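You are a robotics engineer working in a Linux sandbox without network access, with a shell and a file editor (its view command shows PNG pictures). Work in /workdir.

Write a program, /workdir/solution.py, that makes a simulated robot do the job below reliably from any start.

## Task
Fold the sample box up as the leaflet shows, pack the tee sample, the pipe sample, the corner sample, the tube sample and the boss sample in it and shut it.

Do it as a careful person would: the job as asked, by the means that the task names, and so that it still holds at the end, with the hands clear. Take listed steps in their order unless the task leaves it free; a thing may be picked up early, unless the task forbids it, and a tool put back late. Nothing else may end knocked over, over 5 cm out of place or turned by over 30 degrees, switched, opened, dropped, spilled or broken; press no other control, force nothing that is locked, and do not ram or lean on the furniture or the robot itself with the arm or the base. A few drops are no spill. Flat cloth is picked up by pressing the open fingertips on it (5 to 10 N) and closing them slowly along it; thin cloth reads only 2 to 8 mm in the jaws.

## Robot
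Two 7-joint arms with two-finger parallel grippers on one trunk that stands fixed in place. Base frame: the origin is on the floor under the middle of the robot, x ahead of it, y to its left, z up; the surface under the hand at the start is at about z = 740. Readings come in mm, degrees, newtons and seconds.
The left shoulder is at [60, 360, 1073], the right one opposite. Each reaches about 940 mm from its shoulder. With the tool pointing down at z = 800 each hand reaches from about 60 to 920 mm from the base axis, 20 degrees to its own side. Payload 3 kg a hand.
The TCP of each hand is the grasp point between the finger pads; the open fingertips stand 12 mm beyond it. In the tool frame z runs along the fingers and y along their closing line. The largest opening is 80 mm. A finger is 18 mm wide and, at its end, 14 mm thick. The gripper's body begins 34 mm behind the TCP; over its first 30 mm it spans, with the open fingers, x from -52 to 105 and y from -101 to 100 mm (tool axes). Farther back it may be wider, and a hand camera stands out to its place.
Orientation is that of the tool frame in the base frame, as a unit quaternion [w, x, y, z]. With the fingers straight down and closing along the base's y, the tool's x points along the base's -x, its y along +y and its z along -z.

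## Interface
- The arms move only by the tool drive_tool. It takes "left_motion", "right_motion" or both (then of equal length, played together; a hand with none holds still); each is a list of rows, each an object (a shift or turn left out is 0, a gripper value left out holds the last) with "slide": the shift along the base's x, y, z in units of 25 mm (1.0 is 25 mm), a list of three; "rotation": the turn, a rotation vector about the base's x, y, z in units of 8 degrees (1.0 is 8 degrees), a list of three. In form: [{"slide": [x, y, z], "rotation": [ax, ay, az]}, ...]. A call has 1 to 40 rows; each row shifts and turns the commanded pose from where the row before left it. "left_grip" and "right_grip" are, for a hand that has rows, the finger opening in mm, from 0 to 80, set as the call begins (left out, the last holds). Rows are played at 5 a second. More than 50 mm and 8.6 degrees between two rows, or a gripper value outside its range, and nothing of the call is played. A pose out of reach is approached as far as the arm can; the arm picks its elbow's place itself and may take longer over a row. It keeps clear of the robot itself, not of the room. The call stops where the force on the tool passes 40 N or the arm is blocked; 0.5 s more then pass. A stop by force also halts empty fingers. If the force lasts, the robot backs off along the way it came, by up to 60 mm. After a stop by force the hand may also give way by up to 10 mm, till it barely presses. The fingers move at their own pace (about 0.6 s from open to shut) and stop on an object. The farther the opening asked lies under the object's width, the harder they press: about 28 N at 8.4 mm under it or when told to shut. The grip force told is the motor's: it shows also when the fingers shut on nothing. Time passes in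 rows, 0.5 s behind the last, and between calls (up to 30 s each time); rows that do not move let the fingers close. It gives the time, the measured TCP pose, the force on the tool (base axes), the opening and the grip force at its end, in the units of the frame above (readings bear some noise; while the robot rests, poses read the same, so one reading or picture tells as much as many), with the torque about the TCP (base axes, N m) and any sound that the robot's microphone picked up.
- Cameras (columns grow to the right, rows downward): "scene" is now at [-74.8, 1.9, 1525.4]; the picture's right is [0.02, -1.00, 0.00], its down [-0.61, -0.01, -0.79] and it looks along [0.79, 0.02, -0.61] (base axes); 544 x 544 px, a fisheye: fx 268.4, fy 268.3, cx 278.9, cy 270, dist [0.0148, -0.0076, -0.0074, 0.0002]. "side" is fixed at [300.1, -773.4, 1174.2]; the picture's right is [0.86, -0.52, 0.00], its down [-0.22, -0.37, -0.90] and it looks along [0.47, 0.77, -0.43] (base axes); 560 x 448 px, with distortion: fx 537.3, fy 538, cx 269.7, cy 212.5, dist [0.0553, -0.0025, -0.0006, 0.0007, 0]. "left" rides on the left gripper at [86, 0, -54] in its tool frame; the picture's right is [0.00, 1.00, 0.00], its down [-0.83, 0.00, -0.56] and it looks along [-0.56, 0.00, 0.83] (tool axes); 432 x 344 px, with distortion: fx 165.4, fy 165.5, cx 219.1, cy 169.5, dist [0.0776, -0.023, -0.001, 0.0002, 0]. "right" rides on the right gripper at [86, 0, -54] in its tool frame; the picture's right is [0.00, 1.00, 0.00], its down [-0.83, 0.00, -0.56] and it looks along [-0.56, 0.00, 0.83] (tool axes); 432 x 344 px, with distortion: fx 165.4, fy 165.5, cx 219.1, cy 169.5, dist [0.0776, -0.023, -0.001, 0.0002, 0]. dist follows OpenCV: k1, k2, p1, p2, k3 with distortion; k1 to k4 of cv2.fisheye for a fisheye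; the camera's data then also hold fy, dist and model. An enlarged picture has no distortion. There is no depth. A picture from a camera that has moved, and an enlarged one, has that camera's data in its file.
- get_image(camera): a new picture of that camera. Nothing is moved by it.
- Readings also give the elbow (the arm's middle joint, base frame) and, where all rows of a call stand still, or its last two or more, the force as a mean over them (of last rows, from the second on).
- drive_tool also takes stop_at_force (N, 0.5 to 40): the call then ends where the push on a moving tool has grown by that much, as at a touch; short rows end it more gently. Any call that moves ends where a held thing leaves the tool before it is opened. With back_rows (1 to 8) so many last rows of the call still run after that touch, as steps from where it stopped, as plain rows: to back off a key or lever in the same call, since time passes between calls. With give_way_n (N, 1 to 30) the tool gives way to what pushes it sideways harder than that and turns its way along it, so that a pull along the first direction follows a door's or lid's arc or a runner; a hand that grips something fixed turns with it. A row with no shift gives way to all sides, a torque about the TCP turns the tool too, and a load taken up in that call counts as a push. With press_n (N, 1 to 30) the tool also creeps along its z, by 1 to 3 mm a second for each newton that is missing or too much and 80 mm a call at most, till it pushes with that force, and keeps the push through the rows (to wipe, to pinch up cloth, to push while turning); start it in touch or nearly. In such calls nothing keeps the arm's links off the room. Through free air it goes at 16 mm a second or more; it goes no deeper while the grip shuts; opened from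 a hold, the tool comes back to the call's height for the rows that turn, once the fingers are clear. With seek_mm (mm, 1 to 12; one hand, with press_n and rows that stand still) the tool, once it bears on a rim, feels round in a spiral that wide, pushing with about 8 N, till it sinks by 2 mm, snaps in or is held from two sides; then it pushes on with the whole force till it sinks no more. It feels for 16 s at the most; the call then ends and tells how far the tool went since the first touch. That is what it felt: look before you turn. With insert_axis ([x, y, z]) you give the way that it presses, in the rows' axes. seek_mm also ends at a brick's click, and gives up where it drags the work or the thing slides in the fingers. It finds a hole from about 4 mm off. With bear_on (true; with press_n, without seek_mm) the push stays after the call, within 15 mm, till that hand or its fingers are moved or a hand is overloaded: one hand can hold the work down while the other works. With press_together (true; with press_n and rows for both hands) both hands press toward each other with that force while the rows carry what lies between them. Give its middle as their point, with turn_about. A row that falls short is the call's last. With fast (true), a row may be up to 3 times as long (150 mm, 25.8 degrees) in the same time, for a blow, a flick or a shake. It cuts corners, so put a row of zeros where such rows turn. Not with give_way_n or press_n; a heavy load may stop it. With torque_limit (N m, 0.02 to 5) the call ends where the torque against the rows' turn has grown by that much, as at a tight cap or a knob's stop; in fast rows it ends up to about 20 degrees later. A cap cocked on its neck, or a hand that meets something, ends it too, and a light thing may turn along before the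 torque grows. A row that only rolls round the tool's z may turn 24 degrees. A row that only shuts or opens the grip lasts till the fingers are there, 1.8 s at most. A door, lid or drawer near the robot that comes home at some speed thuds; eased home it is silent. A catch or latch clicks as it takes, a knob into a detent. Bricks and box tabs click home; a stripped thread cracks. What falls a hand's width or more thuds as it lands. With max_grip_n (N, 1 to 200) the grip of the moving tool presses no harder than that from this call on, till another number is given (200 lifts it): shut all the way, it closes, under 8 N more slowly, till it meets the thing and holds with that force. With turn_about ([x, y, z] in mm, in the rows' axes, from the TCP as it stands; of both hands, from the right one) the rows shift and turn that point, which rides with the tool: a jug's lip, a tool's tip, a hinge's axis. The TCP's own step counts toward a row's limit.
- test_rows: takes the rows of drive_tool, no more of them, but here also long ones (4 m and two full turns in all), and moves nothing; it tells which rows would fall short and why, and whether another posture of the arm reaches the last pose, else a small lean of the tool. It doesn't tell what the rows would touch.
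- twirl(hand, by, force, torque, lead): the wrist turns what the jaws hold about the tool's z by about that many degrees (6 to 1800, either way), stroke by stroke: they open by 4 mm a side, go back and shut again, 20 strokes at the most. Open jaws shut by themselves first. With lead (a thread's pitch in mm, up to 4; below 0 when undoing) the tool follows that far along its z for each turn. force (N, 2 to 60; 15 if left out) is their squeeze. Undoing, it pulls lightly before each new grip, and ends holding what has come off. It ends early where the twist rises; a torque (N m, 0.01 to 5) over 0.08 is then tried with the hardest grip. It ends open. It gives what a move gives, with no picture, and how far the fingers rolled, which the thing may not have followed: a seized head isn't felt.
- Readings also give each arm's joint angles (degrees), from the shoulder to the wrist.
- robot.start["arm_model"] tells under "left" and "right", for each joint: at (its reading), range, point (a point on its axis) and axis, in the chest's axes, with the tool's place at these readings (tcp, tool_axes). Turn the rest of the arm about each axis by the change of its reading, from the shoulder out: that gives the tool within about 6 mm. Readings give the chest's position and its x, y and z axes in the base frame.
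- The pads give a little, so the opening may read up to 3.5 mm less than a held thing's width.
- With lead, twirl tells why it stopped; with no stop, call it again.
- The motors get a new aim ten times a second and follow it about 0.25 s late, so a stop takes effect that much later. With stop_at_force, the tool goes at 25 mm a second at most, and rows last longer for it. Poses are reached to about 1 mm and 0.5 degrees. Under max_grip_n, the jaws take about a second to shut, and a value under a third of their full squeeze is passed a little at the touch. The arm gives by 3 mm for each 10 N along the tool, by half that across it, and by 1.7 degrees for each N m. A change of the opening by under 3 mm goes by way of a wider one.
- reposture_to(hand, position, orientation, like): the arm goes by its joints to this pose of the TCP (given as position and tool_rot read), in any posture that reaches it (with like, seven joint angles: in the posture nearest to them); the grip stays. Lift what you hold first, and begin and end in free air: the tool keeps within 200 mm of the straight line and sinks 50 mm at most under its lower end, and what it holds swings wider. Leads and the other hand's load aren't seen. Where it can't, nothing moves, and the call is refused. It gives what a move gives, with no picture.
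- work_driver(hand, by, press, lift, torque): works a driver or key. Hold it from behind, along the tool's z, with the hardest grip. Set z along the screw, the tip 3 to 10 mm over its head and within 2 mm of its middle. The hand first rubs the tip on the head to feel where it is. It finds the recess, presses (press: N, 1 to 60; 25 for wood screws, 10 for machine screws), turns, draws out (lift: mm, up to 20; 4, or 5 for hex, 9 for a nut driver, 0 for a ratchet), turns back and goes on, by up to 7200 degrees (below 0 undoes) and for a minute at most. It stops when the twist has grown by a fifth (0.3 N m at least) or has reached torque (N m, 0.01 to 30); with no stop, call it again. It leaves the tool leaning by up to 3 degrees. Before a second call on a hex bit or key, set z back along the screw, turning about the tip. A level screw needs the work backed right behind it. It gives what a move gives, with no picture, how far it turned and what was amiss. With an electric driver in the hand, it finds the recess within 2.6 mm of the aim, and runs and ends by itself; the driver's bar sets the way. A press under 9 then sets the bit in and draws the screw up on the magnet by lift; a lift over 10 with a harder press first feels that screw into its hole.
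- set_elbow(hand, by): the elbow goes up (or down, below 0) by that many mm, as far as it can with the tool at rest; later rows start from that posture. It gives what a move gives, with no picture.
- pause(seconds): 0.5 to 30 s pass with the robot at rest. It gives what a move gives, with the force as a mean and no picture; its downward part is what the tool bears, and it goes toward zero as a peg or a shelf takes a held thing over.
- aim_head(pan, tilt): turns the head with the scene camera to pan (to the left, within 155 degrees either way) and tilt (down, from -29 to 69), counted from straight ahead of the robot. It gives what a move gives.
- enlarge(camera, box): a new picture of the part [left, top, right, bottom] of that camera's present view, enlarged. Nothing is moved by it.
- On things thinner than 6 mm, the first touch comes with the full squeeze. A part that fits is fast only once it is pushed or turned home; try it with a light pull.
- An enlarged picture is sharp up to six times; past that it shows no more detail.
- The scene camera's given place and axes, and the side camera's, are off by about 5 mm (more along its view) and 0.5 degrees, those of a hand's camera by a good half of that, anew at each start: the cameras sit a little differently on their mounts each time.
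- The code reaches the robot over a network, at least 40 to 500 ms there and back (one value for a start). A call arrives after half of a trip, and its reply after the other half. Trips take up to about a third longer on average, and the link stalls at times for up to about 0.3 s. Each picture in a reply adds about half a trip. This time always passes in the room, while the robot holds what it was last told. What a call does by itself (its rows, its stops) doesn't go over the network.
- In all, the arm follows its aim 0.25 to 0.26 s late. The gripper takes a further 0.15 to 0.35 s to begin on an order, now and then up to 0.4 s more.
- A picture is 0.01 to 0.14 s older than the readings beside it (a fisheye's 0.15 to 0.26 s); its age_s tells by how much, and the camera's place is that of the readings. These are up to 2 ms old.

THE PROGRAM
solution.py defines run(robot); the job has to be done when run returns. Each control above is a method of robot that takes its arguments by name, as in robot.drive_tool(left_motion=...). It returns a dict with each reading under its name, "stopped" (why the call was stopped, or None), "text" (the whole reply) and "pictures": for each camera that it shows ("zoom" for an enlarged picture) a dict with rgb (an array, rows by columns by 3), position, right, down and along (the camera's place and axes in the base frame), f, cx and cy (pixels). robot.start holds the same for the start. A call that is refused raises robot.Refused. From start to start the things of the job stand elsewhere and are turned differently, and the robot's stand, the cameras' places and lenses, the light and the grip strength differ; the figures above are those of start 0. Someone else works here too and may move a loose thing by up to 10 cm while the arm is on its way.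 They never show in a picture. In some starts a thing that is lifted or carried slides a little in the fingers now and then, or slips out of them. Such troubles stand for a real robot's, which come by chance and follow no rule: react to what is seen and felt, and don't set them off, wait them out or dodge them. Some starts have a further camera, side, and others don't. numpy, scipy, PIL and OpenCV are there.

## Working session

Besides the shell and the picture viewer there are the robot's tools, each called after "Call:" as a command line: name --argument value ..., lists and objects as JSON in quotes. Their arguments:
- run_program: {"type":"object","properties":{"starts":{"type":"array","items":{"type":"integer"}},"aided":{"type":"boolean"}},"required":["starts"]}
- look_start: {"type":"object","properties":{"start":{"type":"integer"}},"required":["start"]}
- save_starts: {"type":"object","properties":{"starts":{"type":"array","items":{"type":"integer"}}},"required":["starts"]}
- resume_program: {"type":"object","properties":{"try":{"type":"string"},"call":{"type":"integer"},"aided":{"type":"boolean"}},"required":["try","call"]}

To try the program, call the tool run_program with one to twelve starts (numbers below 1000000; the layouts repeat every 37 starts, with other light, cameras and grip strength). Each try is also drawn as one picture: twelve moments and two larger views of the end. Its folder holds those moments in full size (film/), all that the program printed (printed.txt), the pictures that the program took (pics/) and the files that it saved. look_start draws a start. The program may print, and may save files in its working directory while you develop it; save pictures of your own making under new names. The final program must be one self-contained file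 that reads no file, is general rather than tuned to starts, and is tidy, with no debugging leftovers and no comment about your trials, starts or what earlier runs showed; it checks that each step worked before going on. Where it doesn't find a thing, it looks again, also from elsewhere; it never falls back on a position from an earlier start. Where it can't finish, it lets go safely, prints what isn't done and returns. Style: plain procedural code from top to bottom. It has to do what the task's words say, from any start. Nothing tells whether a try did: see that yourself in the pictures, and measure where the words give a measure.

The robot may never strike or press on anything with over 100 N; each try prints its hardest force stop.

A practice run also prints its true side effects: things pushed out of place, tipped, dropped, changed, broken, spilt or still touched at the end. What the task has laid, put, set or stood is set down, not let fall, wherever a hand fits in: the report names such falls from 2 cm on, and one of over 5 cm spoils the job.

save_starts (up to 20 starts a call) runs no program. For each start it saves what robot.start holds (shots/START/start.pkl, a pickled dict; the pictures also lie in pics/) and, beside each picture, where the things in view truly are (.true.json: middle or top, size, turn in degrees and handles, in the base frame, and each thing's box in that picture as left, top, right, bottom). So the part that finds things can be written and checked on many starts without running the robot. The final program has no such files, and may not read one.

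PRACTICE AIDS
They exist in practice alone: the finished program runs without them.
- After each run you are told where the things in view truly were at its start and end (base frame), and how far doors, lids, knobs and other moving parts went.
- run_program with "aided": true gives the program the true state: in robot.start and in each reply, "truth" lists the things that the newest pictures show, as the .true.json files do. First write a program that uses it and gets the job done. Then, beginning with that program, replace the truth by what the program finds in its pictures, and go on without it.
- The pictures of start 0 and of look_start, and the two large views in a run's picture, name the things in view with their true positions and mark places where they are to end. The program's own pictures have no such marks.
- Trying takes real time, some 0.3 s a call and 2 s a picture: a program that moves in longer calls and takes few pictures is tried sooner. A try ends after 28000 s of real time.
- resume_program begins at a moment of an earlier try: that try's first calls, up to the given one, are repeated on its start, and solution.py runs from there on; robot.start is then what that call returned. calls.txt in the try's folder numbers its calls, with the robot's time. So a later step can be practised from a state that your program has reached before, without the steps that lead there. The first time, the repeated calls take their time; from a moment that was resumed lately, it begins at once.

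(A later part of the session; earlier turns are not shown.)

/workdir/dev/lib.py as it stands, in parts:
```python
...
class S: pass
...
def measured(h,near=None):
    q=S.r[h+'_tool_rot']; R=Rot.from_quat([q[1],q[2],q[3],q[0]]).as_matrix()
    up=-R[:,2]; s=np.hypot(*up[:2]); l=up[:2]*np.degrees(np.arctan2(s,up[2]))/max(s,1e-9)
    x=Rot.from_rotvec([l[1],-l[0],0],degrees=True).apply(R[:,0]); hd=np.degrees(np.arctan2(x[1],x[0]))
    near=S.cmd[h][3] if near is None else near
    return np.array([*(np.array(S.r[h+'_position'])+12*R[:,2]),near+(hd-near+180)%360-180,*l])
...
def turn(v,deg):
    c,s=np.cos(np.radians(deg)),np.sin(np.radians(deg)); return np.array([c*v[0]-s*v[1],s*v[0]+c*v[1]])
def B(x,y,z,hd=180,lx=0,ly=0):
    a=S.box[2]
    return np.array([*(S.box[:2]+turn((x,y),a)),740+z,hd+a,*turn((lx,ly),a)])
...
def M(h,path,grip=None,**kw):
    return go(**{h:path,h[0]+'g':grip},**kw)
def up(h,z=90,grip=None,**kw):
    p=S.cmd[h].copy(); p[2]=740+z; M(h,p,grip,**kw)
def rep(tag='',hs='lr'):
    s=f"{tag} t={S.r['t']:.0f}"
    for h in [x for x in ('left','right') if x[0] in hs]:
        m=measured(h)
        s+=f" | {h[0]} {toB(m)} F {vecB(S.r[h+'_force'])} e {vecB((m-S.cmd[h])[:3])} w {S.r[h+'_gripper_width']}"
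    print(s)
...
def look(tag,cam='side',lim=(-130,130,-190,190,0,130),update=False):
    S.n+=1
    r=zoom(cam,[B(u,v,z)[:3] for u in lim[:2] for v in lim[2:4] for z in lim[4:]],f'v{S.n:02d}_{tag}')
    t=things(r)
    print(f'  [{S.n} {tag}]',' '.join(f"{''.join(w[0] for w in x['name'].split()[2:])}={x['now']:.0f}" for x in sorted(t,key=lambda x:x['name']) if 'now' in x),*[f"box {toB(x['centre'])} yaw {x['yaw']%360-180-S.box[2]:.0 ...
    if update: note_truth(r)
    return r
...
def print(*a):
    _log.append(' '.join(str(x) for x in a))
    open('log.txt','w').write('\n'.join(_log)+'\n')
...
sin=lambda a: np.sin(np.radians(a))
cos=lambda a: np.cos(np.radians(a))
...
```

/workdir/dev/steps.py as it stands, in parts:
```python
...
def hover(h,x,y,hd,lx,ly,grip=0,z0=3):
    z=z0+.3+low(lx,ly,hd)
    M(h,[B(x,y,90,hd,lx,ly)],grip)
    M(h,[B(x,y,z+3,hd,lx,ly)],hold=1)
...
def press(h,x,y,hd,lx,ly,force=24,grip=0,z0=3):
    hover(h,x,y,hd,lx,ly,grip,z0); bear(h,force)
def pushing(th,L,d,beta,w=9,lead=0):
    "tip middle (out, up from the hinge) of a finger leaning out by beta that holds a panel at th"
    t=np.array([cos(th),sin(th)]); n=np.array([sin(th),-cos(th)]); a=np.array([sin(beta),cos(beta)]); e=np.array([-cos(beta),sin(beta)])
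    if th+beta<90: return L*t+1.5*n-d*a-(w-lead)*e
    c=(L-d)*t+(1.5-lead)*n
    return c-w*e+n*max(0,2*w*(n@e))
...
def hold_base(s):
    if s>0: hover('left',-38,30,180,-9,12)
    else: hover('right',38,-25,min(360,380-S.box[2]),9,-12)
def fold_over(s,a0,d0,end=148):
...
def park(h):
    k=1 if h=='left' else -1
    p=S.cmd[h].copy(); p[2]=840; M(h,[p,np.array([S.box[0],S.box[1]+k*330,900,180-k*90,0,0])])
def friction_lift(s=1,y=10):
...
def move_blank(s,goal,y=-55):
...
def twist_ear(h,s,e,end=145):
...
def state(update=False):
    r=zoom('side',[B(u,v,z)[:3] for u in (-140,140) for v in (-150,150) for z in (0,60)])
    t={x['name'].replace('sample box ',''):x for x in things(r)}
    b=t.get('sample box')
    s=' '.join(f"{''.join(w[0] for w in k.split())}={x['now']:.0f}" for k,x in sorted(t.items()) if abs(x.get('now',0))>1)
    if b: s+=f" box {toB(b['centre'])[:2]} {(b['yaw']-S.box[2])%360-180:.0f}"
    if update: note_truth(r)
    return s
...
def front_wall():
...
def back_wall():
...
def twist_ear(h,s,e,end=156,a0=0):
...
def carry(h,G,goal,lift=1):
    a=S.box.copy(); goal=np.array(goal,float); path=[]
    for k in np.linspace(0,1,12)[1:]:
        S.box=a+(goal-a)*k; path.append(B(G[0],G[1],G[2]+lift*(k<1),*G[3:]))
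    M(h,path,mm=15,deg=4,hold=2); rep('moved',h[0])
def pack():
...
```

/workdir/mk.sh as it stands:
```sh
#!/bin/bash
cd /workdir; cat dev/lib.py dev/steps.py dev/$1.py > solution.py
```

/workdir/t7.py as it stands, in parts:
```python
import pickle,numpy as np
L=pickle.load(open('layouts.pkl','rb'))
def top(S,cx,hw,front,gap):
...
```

```bash
cd /workdir && python3 - <<'EOF'
import pickle,numpy as np
L=pickle.load(open('layouts.pkl','rb'))
open('dev/edges.py','w').write('EDGES='+repr({(int(round(v['box'][0])),int(round(v['box'][1]))):int(round(v['edge'])) for v in L.values()})+'\n')
EOF
cat dev/edges.py >> dev/lib.py
cat >> dev/steps.py <<'EOF'
FLAT=[(-93,93,-328,191),(-143,143,-138,138),(-130,130,-278,-139)]
SIDES_UP=[(-93,93,-328,191),(65,89,191,215),(-130,130,-278,-139)]
def gap(pose,rects):
    d=1e9
    for s in S.samples:
        x,y=turn(s-pose[:2],-pose[2])
        d=min(d,*[np.hypot(max(a-x,0,x-b),max(c-y,0,y-e)) for a,b,c,e in rects])
    return d
def reach(pose,x,y): return np.linalg.norm(pose[:2]+turn((x,y),pose[2])-(60,360))
def setup():
    S.edge=min(EDGES.items(),key=lambda kv:np.hypot(*(S.box[:2]-kv[0])))[1]
    S.samples=[np.array(v['centre'][:2]) for k,v in S.T.items() if k.endswith(' sample')]
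    print('edge',S.edge,'box',S.box,len(S.samples))
def drag(goal,force=12):
    h='right'
    for _ in range(6):
        a=S.box.copy(); d=goal-a
        if abs(d[0])<7 and d[1]>-8 and abs(d[2])<4: return
        d[1]=min(d[1],0)
        ways=[[a+[0,-k,0],a+d] for k in np.arange(0,-d[1]+61,15)]
        def score(w):
            return min(55,*[gap(p+(q-p)*t,FLAT) for p,q in zip([a]+w,w) for t in np.linspace(.2,1,9)])
        way=max(ways,key=lambda w:round(score(w)/3)); print('  way',way,round(score(way)))
        hover(h,0,-10,180,0,0,80)
        M(h,S.cmd[h],hold=5,press_n=force,soft=True); z=S.cmd[h][2]-740
        path=[]
        for S.box in way: path.append(B(0,-10,z,180))
        M(h,path,mm=4,deg=2,press_n=force,soft=True); rep('drag','r'); up(h,60,hold=1); S.cmd[h]=measured(h); print(state(True))
def work_pose():
    best=None
    for yaw in range(0,31,5):
        for x in range(max(S.edge+55,450),S.edge+114,8):
            for y in range(-100,-400,-5):
                p=np.array([x,y,yaw],float)
                if gap(p,SIDES_UP)>=60: break
            c=max(0,reach(p,67,43)-770)*5+np.linalg.norm((p-S.box)*[1,.3,3])*.2
            if best is None or c<best[0]: best=c,p
    return best[1]
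def front_pinch():
    G=(0,78.5,22,180,0,0)
    M('left',B(*G),30); M('left',B(*G),0,hold=4); rep('front','l'); return G
def to_tray():
    setup()
    g=np.array([S.edge+113,-100,0.])
    while gap(g,FLAT)<60: g[1]-=3
    drag(g)
    hold_base(-1); M('left',B(-160,120,120,180,-12,8)); fold_over(-1,0,22); park('left'); up('right',100); print(state(True))
    M('right',B(170,-60,120,270))
    hold_base(1); friction_lift(); fold_over(1,20,7); park('left'); print(state(True))
    p=work_pose(); print('work pose',p,reach(p,67,43))
    if np.linalg.norm((p-S.box)*[1,1,3])>15: move_blank(1,p)
    M('right',B(0,-120,110,270))
    press('left',0,170,90,0,18,force=20)
    twist_ear('right',1,-1)
    twist_ear('right',-1,-1)
    up('left',120)
    press('right',0,-180,270,0,-15,force=20)
    twist_ear('left',1,1)
    twist_ear('left',-1,1)
    up('right',120); M('left',B(0,220,140,180))
    front_wall(); roll_over(); print(state(True))
def roll_over():
    W=70; x=25
    def A(th,lead=1.5):
        u,z=pushing(th,107,12,8,12.5+W/2,lead); return B(x,81.5+u,1.5+z,180,0,8)
    def C(ps):
        beta=np.interp(ps,[130,180],[8,0]); a=(ps+90)/2; u,z=pushing(ps,49.2,12,beta,6.25,1.5)
        return B(x,81.5+6.7*cos(a)+u+(W/2+6.25)*cos(beta),52.6+6.7*sin(a)+z-(W/2+6.25)*sin(beta),180,0,beta)
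    state(True)
    p=A(45,-15); q=p.copy(); q[:2]+=turn((0,10),S.box[2])
    M('left',q,mm=15); M('left',p,W,hold=3)
    M('left',[A(t) for t in range(45,91,5)],mm=12); rep('90')
    M('left',[C(t) for t in range(95,181,5)],mm=10); rep('180'); look('180')
    M('left',[B(x,80,45,180),B(x,80,30,180),B(x,79,12,180)],mm=5); rep('z12'); look('z12')
    M('right',B(92,-45,30,270,0,-12),30,hold=3); M('right',[B(92,-60,100,270,0,-12),B(0,-340,130,270,0,-18)])
    M('left',B(x,79,12,180),0,hold=8); rep('shut'); look('shut')
EOF
cat > dev/e11.py <<'EOF'
def main():
    to_tray()
    G=front_pinch(); g=S.box*[1,1,0]+[0,130,0]; g[0]=S.edge+110
    while gap(g,[(-93,93,-328,110)])<60: g[1]-=3
    carry('left',G,g)
    back_wall(); M('right',B(0,-380,250,270)); print(state(True))
    pack()
EOF
./mk.sh e11
```

```text
(no output)
```

Call:
run_program --starts '[10,29,5,1,25]' --aided true

```text
start 10: the program ran to its end; ended at 285 s after 107 calls; force stops 0; side effects: sample box inner is still touched; sample box left side is still touched; picture: runs/034_start10/film.png
truly, at the start (base frame, mm): sample box middle [580.0, -180.0, 741.0], turned -178.0 degrees; tee sample middle [473.0, 99.0, 755.0], turned 21.0 degrees; sample box inside top [580.0, -182.0, 743.0], turned -178.0 degrees; pipe sample middle [426.0, 270.0, 755.0], turned 73.0 degrees; corner sample middle [703.0, 52.0, 755.0], turned 73.0 degrees; tube sample middle [616.0, 116.0, 755.0], turned -82.0 degrees; boss sample middle [539.0, 154.0, 754.0], turned 12.0 degrees; sample box right side middle [463.0, -185.0, 741.0], turned to 0.0 degrees (shut 90.0, open 0.0); sample box right back ear middle [468.0, -292.0, 741.0], turned to 0.0 degrees (shut 90.0, open 0.0); sample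 box right front ear middle [458.0, -78.0, 741.0], turned to -0.0 degrees (shut 90.0, open 0.0); sample box back wall middle [584.0, -288.0, 741.0], turned to -0.0 degrees (shut 90.0, open 0.0); sample box front wall middle [575.0, -73.0, 741.0], turned to -0.0 degrees (shut 90.0, open 0.0); sample box wall top middle [574.0, -44.0, 741.0], turned to -0.0 degrees (shut 90.0, open 0.0); sample box inner wall middle [573.0, -16.0, 741.0], turned to -0.0 degrees (shut 90.0, open 0.0); sample box left side middle [697.0, -175.0, 741.0], turned to 0.0 degrees (shut 90.0, open 0.0); sample box right lid wing middle [482.0, -397.0, 741.0], turned to 0.0 degrees (shut 90.0, open 0.0)
truly, at the end (base frame, mm): sample box middle [474.0, -180.0, 741.0], turned -177.0 degrees; tee sample middle [473.0, 99.0, 755.0], turned 21.0 degrees; sample box inside top [474.0, -181.0, 743.0], turned -177.0 degrees; pipe sample middle [426.0, 270.0, 755.0], turned 73.0 degrees; corner sample middle [703.0, 52.0, 755.0], turned 73.0 degrees; tube sample middle [616.0, 116.0, 755.0], turned -82.0 degrees; boss sample middle [539.0, 154.0, 754.0], turned 12.0 degrees; sample box left back ear middle [541.0, -254.0, 767.0], turned to 90.7 degrees (shut 90.0, open 0.0); sample box left side middle [566.0, -175.0, 767.0], turned to 89.4 degrees (shut 90.0, open 0.0); sample box inner wall middle [469.0, -86.0, 823.0], turned to 4.5 degrees (shut 90.0, open 0.0); sample box wall top middle [469.0, -87.0, 795.0], turned to 5.1 degrees (shut 90.0, open 0.0); sample box left front ear middle [532.0, -99.0, 767.0], turned to 92.0 degrees (shut 90.0, open 0.0); sample box front wall middle [469.0, -93.0, 767.0], turned to 78.1 degrees (shut 90.0, open 0.0); sample box back wall middle [480.0, -287.0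, 741.0], turned to 0.1 degrees (shut 90.0, open 0.0); sample box right front ear middle [404.0, -106.0, 770.0], turned to 91.4 degrees (shut 90.0, open 0.0); sample box right back ear middle [412.0, -261.0, 770.0], turned to 90.9 degrees (shut 90.0, open 0.0)
truly, parts that move: sample box right side turns from 90 (shut) to 0 (open) degrees: 0 at the start, 0 to 142.5 on the way, 83.4 at the end; sample box right back ear turns from 90 (shut) to 0 (open) degrees: 0 at the start, -17.5 to 155.2 on the way, 90.9 at the end; sample box right front ear turns from 90 (shut) to 0 (open) degrees: -0 at the start, -17.5 to 155.6 on the way, 91.4 at the end; sample box back wall turns from 90 (shut) to 0 (open) degrees: -0 at the start, -0.7 to 9.4 on the way, 0.1 at the end; sample box front wall turns from 90 (shut) to 0 (open) degrees: -0 at the start, -0.3 to 78.3 on the way, 78.1 at the end; sample box wall top turns from 90 (shut) to 0 (open) degrees: -0 at the start, -0.2 to 9.2 on the way, 5.1 at the end; sample box inner wall turns from 90 (shut) to 0 (open) degrees: -0 at the start, -0 to 8.2 on the way, 4.5 at the end; sample box left side turns from 90 (shut) to 0 (open) degrees: 0 at the start, 0 to 143 on the way, 89.4 at the end

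start 29: the program ran to its end; ended at 518 s after 217 calls; force stops 0; side effects: none; picture: runs/034_start29/film.png
truly, at the start (base frame, mm): sample box middle [620.0, -215.0, 741.0], turned 171.0 degrees; tee sample middle [785.0, 103.0, 755.0], turned -44.0 degrees; sample box inside top [619.0, -217.0, 743.0], turned 171.0 degrees; pipe sample middle [651.0, 98.0, 755.0], turned 74.0 degrees; corner sample middle [717.0, 198.0, 755.0], turned 1.0 degrees; tube sample middle [496.0, 219.0, 755.0], turned 68.0 degrees; boss sample middle [483.0, 128.0, 754.0], turned 120.0 degrees; sample box back wall middle [602.0, -321.0, 741.0], turned to -0.0 degrees (shut 90.0, open 0.0); sample box left back ear middle [717.0, -340.0, 741.0], turned to 0.0 degrees (shut 90.0, open 0.0); sample box left side middle [735.0, -234.0, 741.0], turned to 0.0 degrees (shut 90.0, open 0.0); sample box lid middle [585.0, -421.0, 741.0], turned to 0.0 degrees (shut 90.0, open 0.0); sample box right back ear middle [487.0, -301.0, 741.0], turned to 0.0 degrees (shut 90.0, open 0.0); sample box right side middle [504.0, -196.0, 741.0], turned to 0.0 degrees (shut 90.0, open 0.0); sample box front wall middle [637.0, -109.0, 741.0], turned to -0.0 degrees (shut 90.0, open 0.0); sample box left lid wing middle [690.0, -442.0, 741.0], turned to 0.0 degrees (shut 90.0, open 0.0); sample box left front ear middle [753.0, -128.0, 741.0], turned to -0.0 degrees (shut 90.0, open 0.0)
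truly, at the end (base frame, mm): sample box middle [481.0, -9.0, 741.0], turned 115.0 degrees; tee sample middle [536.0, -14.0, 758.0], turned -90.0 degrees; sample box inside top [480.0, -10.0, 743.0], turned 115.0 degrees; pipe sample middle [519.0, -67.0, 758.0], turned 74.0 degrees; corner sample middle [717.0, 199.0, 755.0], turned 1.0 degrees; tube sample middle [457.0, -70.0, 758.0], turned 90.0 degrees; boss sample middle [486.0, -13.0, 757.0], turned 91.0 degrees; sample box left side middle [523.0, -98.0, 766.0], turned to 75.8 degrees (shut 90.0, open 0.0); sample box left front ear middle [582.0, -38.0, 773.0], turned to 88.1 degrees (shut 90.0, open 0.0); sample box left back ear middle [437.0, -108.0, 773.0], turned to 83.0 degrees (shut 90.0, open 0.0); sample box inner wall middle [592.0, 43.0, 787.0], turned to 49.6 degrees (shut 90.0, open 0.0); sample box front wall middle [577.0, 36.0, 750.0], turned to 19.2 degrees (shut 90.0, open 0.0); sample box back wall middle [387.0, -54.0, 753.0], turned to 26.2 degrees (shut 90.0, open 0.0); sample box wall top middle [600.0, 47.0, 761.0], turned to 45.3 degrees (shut 90.0, open 0.0); sample box right front ear middle [526.0, 84.0, 770.0], turned to 85.3 degrees (shut 90.0, open 0.0); sample box right back ear middle [383.0, 17.0, 770.0], turned to 91.0 degrees (shut 90.0, open 0.0)
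truly, parts that move: sample box back wall turns from 90 (shut) to 0 (open) degrees: -0 at the start, -1.5 to 32.3 on the way, 26.2 at the end; sample box left back ear turns from 90 (shut) to 0 (open) degrees: 0 at the start, -21.2 to 156.4 on the way, 83 at the end; sample box left side turns from 90 (shut) to 0 (open) degrees: 0 at the start, 0 to 143.9 on the way, 75.8 at the end; sample box lid turns from 90 (shut) to 0 (open) degrees: 0 at the start, -1.5 to 15 on the way, 2.4 at the end; sample box right back ear turns from 90 (shut) to 0 (open) degrees: 0 at the start, -18 to 156.2 on the way, 91 at the end; sample box right side turns from 90 (shut) to 0 (open) degrees: 0 at the start, 0 to 142.7 on the way, 83.5 at the end; sample box front wall turns from 90 (shut) to 0 (open) degrees: -0 at the start, -0.1 to 91.1 on the way, 19.2 at the end; sample box left lid wing turns from 90 (shut) to 0 (open) degrees: 0 at the start, 0 to 0.3 on the way, 0.3 at the end

start 5: the program ran to its end; ended at 499 s after 217 calls; force stops 3, the hardest at 40 N; side effects: none; picture: runs/034_start5/film.png
truly, at the start (base frame, mm): sample box middle [588.0, -163.0, 741.0], turned 149.0 degrees; tee sample middle [467.0, 293.0, 755.0], turned 113.0 degrees; sample box inside top [588.0, -164.0, 743.0], turned 149.0 degrees; pipe sample middle [635.0, 157.0, 755.0], turned -98.0 degrees; corner sample middle [689.0, 85.0, 755.0], turned -143.0 degrees; tube sample middle [441.0, 49.0, 755.0], turned -23.0 degrees; boss sample middle [493.0, 128.0, 754.0], turned -62.0 degrees; sample box back wall middle [533.0, -255.0, 741.0], turned to -0.0 degrees (shut 90.0, open 0.0); sample box left back ear middle [634.0, -314.0, 741.0], turned to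 0.0 degrees (shut 90.0, open 0.0); sample box left side middle [689.0, -223.0, 741.0], turned to 0.0 degrees (shut 90.0, open 0.0); sample box right back ear middle [433.0, -194.0, 741.0], turned to 0.0 degrees (shut 90.0, open 0.0); sample box lid middle [481.0, -342.0, 741.0], turned to 0.0 degrees (shut 90.0, open 0.0); sample box right side middle [488.0, -102.0, 741.0], turned to 0.0 degrees (shut 90.0, open 0.0); sample box left lid wing middle [570.0, -400.0, 741.0], turned to 0.0 degrees (shut 90.0, open 0.0); sample box front wall middle [644.0, -71.0, 741.0], turned to -0.0 degrees (shut 90.0, open 0.0); sample box right lid wing middle [388.0, -290.0, 741.0], turned to 0.0 degrees (shut 90.0, open 0.0)
truly, at the end (base frame, mm): sample box middle [512.0, -206.0, 741.0], turned -179.0 degrees; tee sample middle [560.0, -175.0, 758.0], turned 91.0 degrees; sample box inside top [512.0, -208.0, 743.0], turned -179.0 degrees; pipe sample middle [543.0, -235.0, 758.0], turned -96.0 degrees; corner sample middle [463.0, -178.0, 758.0], turned -89.0 degrees; tube sample middle [482.0, -236.0, 758.0], turned -89.0 degrees; boss sample middle [539.0, 156.0, 754.0], turned -59.0 degrees; sample box left back ear middle [579.0, -283.0, 770.0], turned to 91.4 degrees (shut 90.0, open 0.0); sample box left side middle [606.0, -205.0, 767.0], turned to 83.6 degrees (shut 90.0, open 0.0); sample box right back ear middle [447.0, -285.0, 770.0], turned to 90.7 degrees (shut 90.0, open 0.0); sample box back wall middle [514.0, -314.0, 741.0], turned to 0.0 degrees (shut 90.0, open 0.0); sample box left front ear middle [576.0, -127.0, 770.0], turned to 89.5 degrees (shut 90.0, open 0.0); sample box right side middle [418.0, -208.0, 767.0], turned to 83.2 degrees (shut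 90.0, open 0.0); sample box right front ear middle [445.0, -130.0, 770.0], turned to 91.4 degrees (shut 90.0, open 0.0); sample box front wall middle [510.0, -99.0, 742.0], turned to 0.4 degrees (shut 90.0, open 0.0); sample box wall top middle [510.0, -70.0, 742.0], turned to -0.3 degrees (shut 90.0, open 0.0)
truly, parts that move: sample box back wall turns from 90 (shut) to 0 (open) degrees: -0 at the start, -0.6 to 9.7 on the way, 0 at the end; sample box left back ear turns from 90 (shut) to 0 (open) degrees: 0 at the start, -20.1 to 155.9 on the way, 91.4 at the end; sample box left side turns from 90 (shut) to 0 (open) degrees: 0 at the start, 0 to 143.5 on the way, 83.6 at the end; sample box right back ear turns from 90 (shut) to 0 (open) degrees: 0 at the start, -18.4 to 154.8 on the way, 90.7 at the end; sample box lid turns from 90 (shut) to 0 (open) degrees: 0 at the start, -0.1 to 0.5 on the way, -0 at the end; sample box right side turns from 90 (shut) to 0 (open) degrees: 0 at the start, 0 to 142.9 on the way, 83.2 at the end; sample box left lid wing turns from 90 (shut) to 0 (open) degrees: 0 at the start, 0 to 0.3 on the way, 0.2 at the end; sample box front wall turns from 90 (shut) to 0 (open) degrees: -0 at the start, -6 to 0.4 on the way, 0.4 at the end

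start 1: the program ran to its end; ended at 344 s after 137 calls; force stops 0; side effects: sample box inner is still touched; sample box left side is still touched; picture: runs/034_start1/film.png
truly, at the start (base frame, mm): sample box middle [530.0, -255.0, 741.0], turned -150.0 degrees; tee sample middle [543.0, 31.0, 755.0], turned 95.0 degrees; sample box inside top [530.0, -257.0, 743.0], turned -150.0 degrees; pipe sample middle [542.0, 239.0, 755.0], turned -90.0 degrees; corner sample middle [421.0, 83.0, 755.0], turned 9.0 degrees; tube sample middle [744.0, -72.0, 755.0], turned -19.0 degrees; boss sample middle [622.0, 95.0, 754.0], turned 119.0 degrees; sample box back wall middle [583.0, -348.0, 741.0], turned to -0.0 degrees (shut 90.0, open 0.0); sample box right back ear middle [481.0, -406.0, 741.0], turned to 0.0 degrees (shut 90.0, open 0.0); sample box lid middle [633.0, -437.0, 741.0], turned to 0.0 degrees (shut 90.0, open 0.0); sample box right side middle [428.0, -313.0, 741.0], turned to 0.0 degrees (shut 90.0, open 0.0); sample box right lid wing middle [542.0, -492.0, 741.0], turned to 0.0 degrees (shut 90.0, open 0.0); sample box left back ear middle [684.0, -290.0, 741.0], turned to 0.0 degrees (shut 90.0, open 0.0); sample box left lid wing middle [728.0, -387.0, 741.0], turned to 0.0 degrees (shut 90.0, open 0.0); sample box left side middle [631.0, -197.0, 741.0], turned to 0.0 degrees (shut 90.0, open 0.0); sample box lid flap middle [682.0, -521.0, 741.0], turned to 0.0 degrees (shut 90.0, open 0.0)
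truly, at the end (base frame, mm): sample box middle [461.0, -201.0, 741.0], turned -159.0 degrees; tee sample middle [543.0, 31.0, 755.0], turned 95.0 degrees; sample box inside top [461.0, -202.0, 743.0], turned -159.0 degrees; pipe sample middle [542.0, 239.0, 755.0], turned -90.0 degrees; corner sample middle [421.0, 83.0, 755.0], turned 9.0 degrees; tube sample middle [744.0, -72.0, 755.0], turned -19.0 degrees; boss sample middle [622.0, 95.0, 754.0], turned 119.0 degrees; sample box left back ear middle [548.0, -250.0, 767.0], turned to 91.9 degrees (shut 90.0, open 0.0); sample box left side middle [546.0, -167.0, 767.0], turned to 89.2 degrees (shut 90.0, open 0.0); sample box inner wall middle [419.0, -93.0, 817.0], turned to 6.0 degrees (shut 90.0, open 0.0); sample box wall top middle [422.0, -101.0, 789.0], turned to 6.7 degrees (shut 90.0, open 0.0); sample box left front ear middle [491.0, -106.0, 767.0], turned to 90.7 degrees (shut 90.0, open 0.0); sample box front wall middle [427.0, -113.0, 764.0], turned to 61.1 degrees (shut 90.0, open 0.0); sample box back wall middle [500.0, -301.0, 741.0], turned to 0.1 degrees (shut 90.0, open 0.0); sample box right front ear middle [371.0, -153.0, 771.0], turned to 91.0 degrees (shut 90.0, open 0.0); sample box right back ear middle [427.0, -297.0, 771.0], turned to 91.6 degrees (shut 90.0, open 0.0)
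truly, parts that move: sample box back wall turns from 90 (shut) to 0 (open) degrees: -0 at the start, -0.4 to 8.7 on the way, 0.1 at the end; sample box right back ear turns from 90 (shut) to 0 (open) degrees: 0 at the start, -12.6 to 156 on the way, 91.6 at the end; sample box lid turns from 90 (shut) to 0 (open) degrees: 0 at the start, -0.1 to 0.3 on the way, 0 at the end; sample box right side turns from 90 (shut) to 0 (open) degrees: 0 at the start, 0 to 140.7 on the way, 82.4 at the end; sample box right lid wing turns from 90 (shut) to 0 (open) degrees: 0 at the start, 0 to 0.2 on the way, 0.2 at the end; sample box left back ear turns from 90 (shut) to 0 (open) degrees: 0 at the start, -16.4 to 156.3 on the way, 91.9 at the end; sample box left lid wing turns from 90 (shut) to 0 (open) degrees: 0 at the start, 0 to 0.2 on the way, 0.2 at the end; sample box left side turns from 90 (shut) to 0 (open) degrees: 0 at the start, 0 to 142.1 on the way, 89.2 at the end

start 25: the program ran to its end; ended at 372 s after 137 calls; force stops 0; side effects: sample box left side is still touched; picture: runs/034_start25/film.png
truly, at the start (base frame, mm): sample box middle [675.0, -276.0, 741.0], turned -152.0 degrees; tee sample middle [648.0, 286.0, 755.0], turned 78.0 degrees; sample box inside top [675.0, -278.0, 743.0], turned -152.0 degrees; pipe sample middle [800.0, 213.0, 755.0], turned 17.0 degrees; corner sample middle [872.0, 30.0, 755.0], turned 156.0 degrees; tube sample middle [599.0, -2.0, 755.0], turned 128.0 degrees; boss sample middle [726.0, 242.0, 754.0], turned 88.0 degrees; sample box right front ear middle [521.0, -235.0, 741.0], turned to -0.0 degrees (shut 90.0, open 0.0); sample box front wall middle [625.0, -181.0, 741.0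], turned to -0.0 degrees (shut 90.0, open 0.0); sample box wall top middle [611.0, -156.0, 741.0], turned to -0.0 degrees (shut 90.0, open 0.0); sample box inner wall middle [598.0, -130.0, 741.0], turned to -0.0 degrees (shut 90.0, open 0.0); sample box right side middle [571.0, -331.0, 741.0], turned to 0.0 degrees (shut 90.0, open 0.0); sample box left front ear middle [728.0, -127.0, 741.0], turned to -0.0 degrees (shut 90.0, open 0.0); sample box left side middle [778.0, -222.0, 741.0], turned to 0.0 degrees (shut 90.0, open 0.0); sample box right back ear middle [621.0, -425.0, 741.0], turned to 0.0 degrees (shut 90.0, open 0.0); sample box back wall middle [724.0, -371.0, 741.0], turned to -0.0 degrees (shut 90.0, open 0.0)
truly, at the end (base frame, mm): sample box middle [547.0, -258.0, 741.0], turned -159.0 degrees; tee sample middle [648.0, 286.0, 755.0], turned 78.0 degrees; sample box inside top [548.0, -259.0, 743.0], turned -159.0 degrees; pipe sample middle [800.0, 213.0, 755.0], turned 17.0 degrees; corner sample middle [872.0, 30.0, 755.0], turned 156.0 degrees; tube sample middle [599.0, -2.0, 755.0], turned 128.0 degrees; boss sample middle [726.0, 242.0, 754.0], turned 88.0 degrees; sample box left back ear middle [638.0, -315.0, 767.0], turned to 73.3 degrees (shut 90.0, open 0.0); sample box left side middle [632.0, -224.0, 767.0], turned to 89.7 degrees (shut 90.0, open 0.0); sample box left front ear middle [576.0, -141.0, 767.0], turned to 48.3 degrees (shut 90.0, open 0.0); sample box wall top middle [497.0, -131.0, 743.0], turned to 13.1 degrees (shut 90.0, open 0.0); sample box inner wall middle [487.0, -105.0, 749.0], turned to -1.0 degrees (shut 90.0, open 0.0); sample box front wall middle [508.0, -158.0, 742.0], turned to 0.6 degrees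 (shut 90.0, open 0.0); sample box back wall middle [586.0, -357.0, 742.0], turned to 0.0 degrees (shut 90.0, open 0.0); sample box right front ear middle [455.0, -211.0, 773.0], turned to 92.1 degrees (shut 90.0, open 0.0); sample box left lid wing middle [724.0, -416.0, 742.0], turned to 0.2 degrees (shut 90.0, open 0.0)
truly, parts that move: sample box right front ear turns from 90 (shut) to 0 (open) degrees: -0 at the start, -10.2 to 156.4 on the way, 92.1 at the end; sample box front wall turns from 90 (shut) to 0 (open) degrees: -0 at the start, -7.7 to 4.5 on the way, 0.6 at the end; sample box wall top turns from 90 (shut) to 0 (open) degrees: -0 at the start, -0 to 16.7 on the way, 13.1 at the end; sample box inner wall turns from 90 (shut) to 0 (open) degrees: -0 at the start, -1 to 13.4 on the way, -1 at the end; sample box right side turns from 90 (shut) to 0 (open) degrees: 0 at the start, -0.1 to 139.5 on the way, 81.7 at the end; sample box left front ear turns from 90 (shut) to 0 (open) degrees: -0 at the start, -16.7 to 48.3 on the way, 48.3 at the end; sample box left side turns from 90 (shut) to 0 (open) degrees: 0 at the start, 0 to 142.2 on the way, 89.7 at the end; sample box right back ear turns from 90 (shut) to 0 (open) degrees: 0 at the start, -10.2 to 0.7 on the way, 0.6 at the end
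```

```bash
cd /workdir && for s in 10 29; do echo == $s; cut -c1-190 runs/034_start$s/log.txt | grep -v 'torque\|^ear\|^twist\|twist\]'; done
```

```text
== 10
edge 352 box [ 580. -180.    2.] 5
  way [array([ 580., -180.,    2.]), array([ 465., -180.,    0.])] 53
drag t=14 | r [  2.4 -10.1   3.2] F [ 3.9 -0.2  9.4] e [0. 0. 0.] w 80.1
 box [25.  0.] 3
  way [array([ 490., -180.,    3.]), array([ 465., -180.,    0.])] 55
drag t=24 | r [ 3.6 -9.2  3. ] F [5.4 0.5 6.8] e [0. 0. 0.] w 80.1
 box [5. 1.] 3
hold t=45 | r [ 37.5 -26.5   4.5] F [-9.5 -1.6 28.2] e [-0.5 -1.5 10.3] w 0.0
90 t=49 | l [-100.     4.3   40.6] F [-3.9  0.6  1.4] e [ 0.6 -0.7  1.9] w 0.0 | r [ 39.3 -26.4   4.4] F [-5.5 -0.5 26.4] e [ 1.3 -1.4 10.2] w 0.0
  [1 90] bw=0 fw=0 lbe=0 lfe=1 ls=0 rbe=0 rfe=0 rs=89 wt=0 box [ 2.  -0.1  1. ] yaw 0 tilt 0
over t=58 | l [-65.1   4.5  23.4] F [-2.9  1.5  8.1] e [-0.3 -0.5  5.2] w 0.0 | r [ 39.8 -26.3   4.4] F [-3.4 -0.  25.7] e [ 1.8 -1.3 10.2] w 0.0
  [2 over] bw=0 fw=0 lbe=0 lfe=1 ls=0 rbe=-18 rfe=-18 rs=142 wt=0 box [ 2.  -0.1  1. ] yaw 0 tilt 0
[72.4, 28.4, -9.4, 123.2, -12.0, 17.0, 78.7] [-25.5, 36.1, 36.0, 134.3, -19.6, 24.6, -158.1]
rbe=-6 rfe=-6 rs=83 box [ 1.  -0.1] 0
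table t=83 | r [159.3   7.7   2.5] F [-0.5 -2.9  4.3] e [0. 0. 0.] w 0.0
hold t=87 | l [-37.9  29.4   4.8] F [-4.7  4.5 22.9] e [ 0.1 -0.6 11.6] w 0.0
push t=90 | l [-37.9  29.3   4.8] F [-4.5  4.7 22.8] e [ 0.1 -0.7 11.6] w 0.0 | r [155.6   7.6   2.6] F [12.   1.3  3.3] e [0. 0. 0.] w 0.0
lift t=93 | l [-38.2  29.1   4.8] F [-3.8  3.4 22.6] e [-0.2 -0.9 11.6] w 0.0 | r [134.3   6.7  43.7] F [ 5.4 -2.3 -0.4] e [ 2.5 -3.3  0.8] w 0.0
  [3 stage1] bw=0 fw=0 iw=0 lbe=0 lfe=1 ls=24 rfe=-6 rs=83 wt=0 box [0. 0. 1.] yaw 0 tilt 0
90 t=103 | l [-37.9  28.8   4.7] F [-3.1  2.8 21.8] e [ 0.1 -1.2 11.5] w 0.0 | r [102.6  -4.4  40.1] F [ 4.  -0.   0.6] e [2.  0.6 1.5] w 0.0
  [4 90] bw=0 fw=0 iw=0 lbe=0 lfe=1 ls=89 rfe=-6 rs=83 wt=0 box [-0.1 -1.   1. ] yaw 0 tilt 0
over t=112 | l [-37.8  28.7   4.7] F [-5.   3.  21.4] e [ 0.2 -1.3 11.5] w 0.0 | r [67.6 -4.2 22.9] F [ 2.5 -0.1  9.2] e [2.8 0.8 4.7] w 0.0
  [5 over] bw=0 fw=0 iw=0 lbe=-19 lfe=-19 ls=143 rfe=-6 rs=83 wt=0 box [-0.1 -1.   1. ] yaw 0 tilt 0
[59.1, 41.2, -3.8, 116.7, 9.6, 7.0, 49.9] [8.7, 29.5, 7.8, 114.0, 8.7, 47.0, 6.4]
lbe=-6 lfe=-6 ls=83 rs=83 box [0.1 1. ] 0
work pose [ 458. -175.    5.] 670.0968404783605
hold t=133 | l [  1.6 169.3   5.6] F [-3.2 -1.8 19.5] e [ 1.6 -0.7  9.2] w 0.0
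lbe=91 lfe=-6 ls=84 rbe=-5 rfe=-5 box [-0.9  1.1] -1
lbe=91 lfe=-6 rbe=91 rfe=-5 rs=83 box [ 1. -0.] 0
hold t=201 | r [   1.8 -181.3    4.9] F [-5.6 -0.1 25.2] e [ 1.8 -1.3  8.9] w 0.0
lbe=91 lfe=92 ls=84 box [ 2.  -0.1] 0
lbe=91 rfe=92 rs=83 box [ 1. -0.] 0
pinched t=270 | r [ 92.7 -45.9  30. ] F [0.4 0.4 0.4] e [ 0.7 -0.9 -0. ] w 2.4
  [10 tilt] bw=9 fw=0 iw=0 lbe=91 lfe=92 llw=0 ls=90 rbe=91 wt=-0 box [ 2.  -1.1 16. ] yaw 0 tilt 10
under t=279 | l [ 78.9 179.4  66.9] F [1.  3.6 0. ] e [ 1.9  0.1 -0.8] w 0.0 | r [ 93.5 -53.4  36.1] F [-0.4 -2.3  1.9] e [ 1.5 -2.6  0.2] w 2.4
  [11 under] bw=9 fw=13 iw=7 lbe=91 lfe=92 llw=0 ls=90 rbe=91 wt=8 box [ 1.9 -3.1 16. ] yaw 0 tilt 10
down t=281 | l [ 79.1 166.   61.4] F [0.2 3.6 1.2] e [ 2.1  0.3 -0.2] w 0.0 | r [ 93.4 -47.6  29.9] F [-0.4 -3.2  7.8] e [ 1.4 -2.6  2.9] w 2.4
  text: left hand out of reach, approached as far as the arm can: row 14 (row 14: the arm would meet the other arm; short by 5.0 mm and 0.0 degrees)
ABORT reach
  [12 abort] bw=0 fw=78 iw=4 lbe=91 lfe=92 ls=89 rbe=91 rfe=91 wt=5 box [-0.1 -3.   1. ] yaw 1 tilt 0
== 29
edge 400 box [ 620. -215.   -9.] 5
  way [array([ 620., -215.,   -9.]), array([ 513., -215.,    0.])] 55
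drag t=13 | r [ 3.3 -9.3  3.2] F [ 4.8  0.6 11.4] e [0. 0. 0.] w 79.9
 box [25.  2.] -6
  way [array([ 538., -213.,   -6.]), array([ 513., -213.,    0.])] 55
drag t=24 | r [ 3.3 -9.4  3.2] F [ 3.3  0.2 10.7] e [0. 0. 0.] w 79.9
 box [9. 0.] -5
  way [array([ 522., -213.,   -5.]), array([ 513., -213.,    0.])] 55
drag t=33 | r [ 3.6 -9.3  3.2] F [ 4.8 -0.3 10.5] e [0. 0. 0.] w 79.9
 box [6. 1.] -4
  way [array([ 519., -212.,   -4.]), array([ 513., -212.,    0.])] 55
drag t=43 | r [  3.1 -10.    3.2] F [3.2 0.7 9.1] e [0. 0. 0.] w 79.5
 box [4. 0.] -4
  way [array([ 517., -212.,   -4.]), array([ 513., -212.,    0.])] 55
drag t=52 | r [ 2.4 -9.7  3.4] F [ 2.3  0.1 11.7] e [0. 0. 0.] w 79.8
 box [4. 0.] -4
  way [array([ 517., -212.,   -4.]), array([ 513., -212.,    0.])] 55
drag t=62 | r [ 2.1 -9.3  3.1] F [ 1.3  1.  11.2] e [0. 0. 0.] w 79.8
 box [4. 1.] -4
hold t=82 | r [ 37.9 -22.9   4.6] F [-7.1 -2.2 26.4] e [-0.1  2.1 10.4] w 0.0
90 t=87 | l [-103.     5.6   40. ] F [-3.9  0.1  0.4] e [-2.4  0.6  1.3] w 0.0 | r [ 38.6 -23.    4.7] F [-4.8 -1.4 26.3] e [ 0.6  2.  10.5] w 0.0
  [1 90] bw=0 fw=0 lbe=0 lfe=0 ls=0 rbe=0 rfe=0 rs=88 wt=0 box [1.  0.1 1. ] yaw 0 tilt 0
over t=96 | l [-66.3   5.2  23.2] F [-4.3  3.4  8. ] e [-1.5  0.2  5. ] w 0.0 | r [ 39.1 -23.1   4.7] F [-2.4  0.1 25. ] e [ 1.1  1.9 10.5] w 0.0
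  [2 over] bw=0 fw=0 lbe=0 lfe=0 ls=0 rbe=-18 rfe=-18 rs=143 wt=0 box [1.  0.1 1. ] yaw 0 tilt 0
[52.6, 32.5, 6.4, 115.2, -25.0, 20.4, 76.1] [-33.4, 41.5, 39.4, 127.8, -26.9, 28.7, -151.1]
rbe=-6 rfe=-6 rs=83 box [ 0.1 -1. ] 0
table t=121 | r [159.6  12.    2.6] F [-0.4 -2.3  4.5] e [0. 0. 0.] w 0.0
hold t=125 | l [-37.7  30.6   4.7] F [-3.3  4.7 20.4] e [ 0.3  0.6 11.5] w 0.0
push t=128 | l [-37.6  30.5   4.7] F [-4.7  4.4 20.9] e [ 0.4  0.5 11.5] w 0.0 | r [155.6  12.1   2.4] F [9.8 0.6 3.6] e [0. 0. 0.] w 0.0
lift t=131 | l [-37.7  30.4   4.7] F [-4.   3.8 20.5] e [ 0.3  0.4 11.5] w 0.0 | r [133.8  11.9  44.3] F [ 6.5 -2.3  2.7] e [2.  1.9 1.4] w 0.0
  [3 stage1] bw=0 fw=0 iw=-0 lbe=0 lfe=0 ls=24 rfe=-6 rs=83 wt=-0 box [0. 0. 1.] yaw 0 tilt 0
90 t=142 | l [-37.4  30.1   4.7] F [-3.3  3.8 21.1] e [ 0.6  0.1 11.5] w 0.0 | r [101.4  -4.3  40.4] F [ 3.4 -0.3 -2.3] e [0.8 0.7 1.7] w 0.0
  [4 90] bw=0 fw=0 iw=-0 lbe=0 lfe=0 ls=91 rfe=-6 rs=83 wt=-0 box [0. 0. 1.] yaw 0 tilt 0
over t=150 | l [-37.6  30.1   4.7] F [-3.4  3.  19.6] e [ 0.4  0.1 11.5] w 0.0 | r [67.  -4.5 22.8] F [ 2.3 -0.8  8.7] e [2.2 0.5 4.6] w 0.0
  [5 over] bw=0 fw=0 iw=-0 lbe=-21 lfe=-21 ls=144 rfe=-6 rs=83 wt=-0 box [0. 0. 1.] yaw 0 tilt 0
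[44.3, 47.0, 6.9, 104.6, -10.6, 13.8, 54.0] [1.3, 33.9, 9.7, 106.6, 6.8, 50.0, 9.3]
lbe=-8 lfe=-8 ls=84 rs=83 box [0. 0.] 0
work pose [ 511. -150.    0.] 697.4331509184232
pinched t=166 | r [ 94.4 -55.   32. ] F [-0.5  0.3  1.1] e [ 1.4 -0.   0. ] w 2.7
moved t=169 | r [ 93.2 -55.4  32.1] F [-0.6 -0.2 -0.2] e [ 0.2 -0.4  0.1] w 2.7
  [6 moved] bw=-0 iw=-0 lbe=-8 lfe=-8 llw=0 ls=84 l=0 rbe=-6 rs=83 box [2. 1. 2.] yaw 0 tilt 0
hold t=184 | l [  0.2 171.    5.6] F [-5.5  3.1 19.7] e [0.2 1.  9.2] w 0.0
lbe=92 lfe=-8 ls=84 rbe=-6 rfe=-6 box [1. 0.] 0
lbe=92 lfe=-8 rbe=92 rfe=-6 rs=83 box [0. 0.] 0
hold t=251 | r [   1.8 -180.2    5.2] F [-4.6  3.  21.4] e [ 1.8 -0.2  9.2] w 0.0
lbe=92 lfe=92 ls=84 box [0. 0.] 0
lbe=92 rfe=92 rs=84 box [0. 0.] 0
pinched t=322 | r [ 93.7 -43.8  30.6] F [-0.3  0.4  0.1] e [1.7 1.2 0.6] w 2.8
  [11 tilt] bw=9 fw=0 iw=0 lbe=92 lfe=92 llw=0 ls=90 rbe=92 wt=-0 box [ 2. -3. 15.] yaw 0 tilt 10
under t=331 | l [ 77.5 179.7  67.9] F [-0.8  3.4 -0.9] e [0.5 0.5 0.2] w 0.0 | r [ 93.5 -52.3  36.8] F [ 1.6 -2.9  0.3] e [ 1.5 -1.6  0.9] w 2.8
  [12 under] bw=8 fw=14 iw=8 lbe=92 lfe=92 llw=0 ls=90 rbe=92 wt=9 box [ 2. -4. 15.] yaw 0 tilt 9
down t=333 | l [ 77.6 166.3  62.5] F [-0.5  4.4  0.6] e [0.6 0.5 0.9] w 0.0 | r [ 93.7 -46.8  30.6] F [-0.3 -1.8  5.5] e [ 1.7 -1.8  3.6] w 2.9
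90 t=340 | l [39.7 93.6 92.3] F [0.  0.6 0.2] e [-0.3  0.  -1. ] w 0.0 | r [ 93.2 -46.5  30.6] F [-0.7 -2.2  5.9] e [ 1.2 -1.5  3.6] w 2.9
  [13 90] bw=0 fw=85 iw=4 lbe=92 lfe=92 ls=90 rbe=92 rfe=92 wt=5 box [ 1. -4.  1.] yaw 1 tilt 0
  [14 rest] bw=0 fw=46 iw=1 lbe=92 lfe=92 ls=90 rbe=92 rfe=92 wt=1 box [ 2. -3.  1.] yaw 0 tilt 0
90 t=352 | l [ 24.  128.   89.3] F [-0.1  1.  -0.2] e [-1.  -0.5 -0.6] w 70.1 | r [ 91.4 -42.9  30.4] F [-0.6 -1.8  6.2] e [ 1.4 -0.9  3.4] w 2.9
180 t=357 | l [25.4 86.  59.1] F [-1.4  4.5  4. ] e [ 0.4 -1.1  1.8] w 69.4 | r [ 91.6 -43.4  30.4] F [-0.1 -2.8  5.7] e [ 1.6 -1.4  3.4] w 2.9
  [15 180] bw=0 fw=91 iw=20 lbe=92 lfe=106 ls=90 rfe=99 rs=85 wt=64 box [0. 0. 1.] yaw 0 tilt 0
z12 t=360 | l [24.9 77.5 11.5] F [-0.3 -2.9  1.3] e [-0.1 -1.5 -0.5] w 70.9 | r [ 91.5 -42.3  30.3] F [ 0.5 -0.9  6.3] e [ 1.5 -0.3  3.3] w 2.8
  [16 z12] bw=0 fw=87 iw=48 lbe=92 lfe=90 ls=90 rfe=89 rs=89 wt=87 box [1. 2. 1.] yaw 0 tilt 0
shut t=369 | l [25.3 78.6 11.1] F [ 0.2 -0.3 -0.6] e [ 0.3 -0.4 -0.9] w 30.6 | r [  -0.1 -340.1  131. ] F [ 0.5 -0.1  0.4] e [-0.1 -0.1  1. ] w 29.7
  [17 shut] fw=76 iw=74 lbe=92 lfe=88 ls=86 lf=0 rfe=88 rs=86 wt=41 box [ 2.  0. 19.] yaw 0 tilt 11
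fw=76 iw=74 lbe=92 lfe=88 ls=86 rfe=88 rs=86 wt=41 box [2. 0.] 0
front t=374 | l [-0.3 77.9 21.1] F [ 0.1 -1.  -1.1] e [-0.3 -0.6 -0.9] w 31.0
moved t=377 | l [ 0.2 77.4 22.2] F [ 0.2 -0.8 -1.8] e [ 0.2 -1.1  0.2] w 30.7
front t=381 | l [-0.2 77.4 22. ] F [ 0.  -1.3 -0.8] e [-0.2 -1.1  0. ] w 30.0
  [18 tilt] fw=63 iw=75 lbe=92 lfe=87 ls=88 lf=1 rfe=87 rs=88 wt=42 box [-23.   0.  28.] yaw 0 tilt 9
under t=390 | l [ 0.4 82.7 22.4] F [-0.2  2.4 -2.3] e [ 0.4  1.1 -0. ] w 29.0 | r [   0.7 -308.1   90.1] F [ 0.1 -3.6  0.5] e [ 0.7 -0.1  0.5] w 0.0
  [19 under] fw=63 iw=76 lfe=88 llw=0 ls=89 l=7 lf=1 rfe=88 wt=42 box [-24.   1.  31.] yaw -1 tilt 11
down t=394 | l [ 0.1 78.1 18.9] F [0.  0.4 0. ] e [ 0.1 -0.4 -0.1] w 27.9 | r [   0.8 -287.1  118.7] F [-0.7 -0.5  0.2] e [ 0.8 -0.4  1.5] w 0.0
100 t=403 | l [ 0.3 78.  18.6] F [ 0.4  0.2 -0.7] e [ 0.3 -0.5 -0.4] w 27.8 | r [  0.7 -48.2 227.5] F [ 0.1  0.5 -0.4] e [0.7 0.6 1.1] w 0.0
  [20 100] fw=64 iw=81 lfe=88 llw=0 ls=90 l=13 lf=2 rfe=88 wt=40 box [-24.  -6.  21.] yaw 0 tilt 6
  [21 rest] fw=58 iw=81 lfe=88 ls=90 l=3 lf=1 rfe=88 rs=90 wt=39 box [-24.  -6.  11.] yaw 0 tilt 1
fw=10 iw=68 lbe=91 lfe=87 ls=84 rbe=91 rfe=87 rs=84 wt=45 box [-22.  12.] 0
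corner t=425 | l [229.6 248.2  91.9] F [0.1 0.3 0. ] e [ 0.9 -0.2 -0.1] w 28.2
set t=432 | l [-34.3  29.1  15.7] F [0.4 0.5 2. ] e [ 0.2 -0.9  1.2] w 27.8
tee t=446 | l [296.9 139.4  91.9] F [ 1.2 -0.1 -1. ] e [-0.1 -0.6 -0.1] w 4.8
set t=453 | l [48.  30.6 15.2] F [ 0.4 -0.6  0.7] e [0.  0.6 0.7] w 4.8
boss t=466 | l [ -4.6 165.7  92.5] F [ 0.2 -0.3 -0.8] e [0.4 0.7 0.5] w 17.4
set t=472 | l [ 0.8 29.9 14.5] F [-0.1 -0.1 -0.8] e [ 0.8 -0.1  0. ] w 17.4
tube t=486 | l [  7.3 255.   93.5] F [ 0.   0.8 -1.6] e [-0.7 -1.   1.5] w 30.2
set t=493 | l [-31.7 -31.1  19.5] F [-0.6  0.1  7.9] e [ 0.3 -1.1  5. ] w 30.2
pipe t=507 | l [164.4 133.8  91.9] F [-0.5 -0.8 -0.5] e [ 1.4 -1.2 -0.1] w 41.4
set t=514 | l [ 30.3 -29.7  15.9] F [ 0.1 -0.2  0.1] e [0.3 0.3 1.4] w 41.4
  [22 packed] bw=26 fw=19 iw=50 lbe=83 lfe=88 ls=76 rbe=91 rfe=85 wt=45 box [-7. 28.  1.] yaw -65 tilt 0
```

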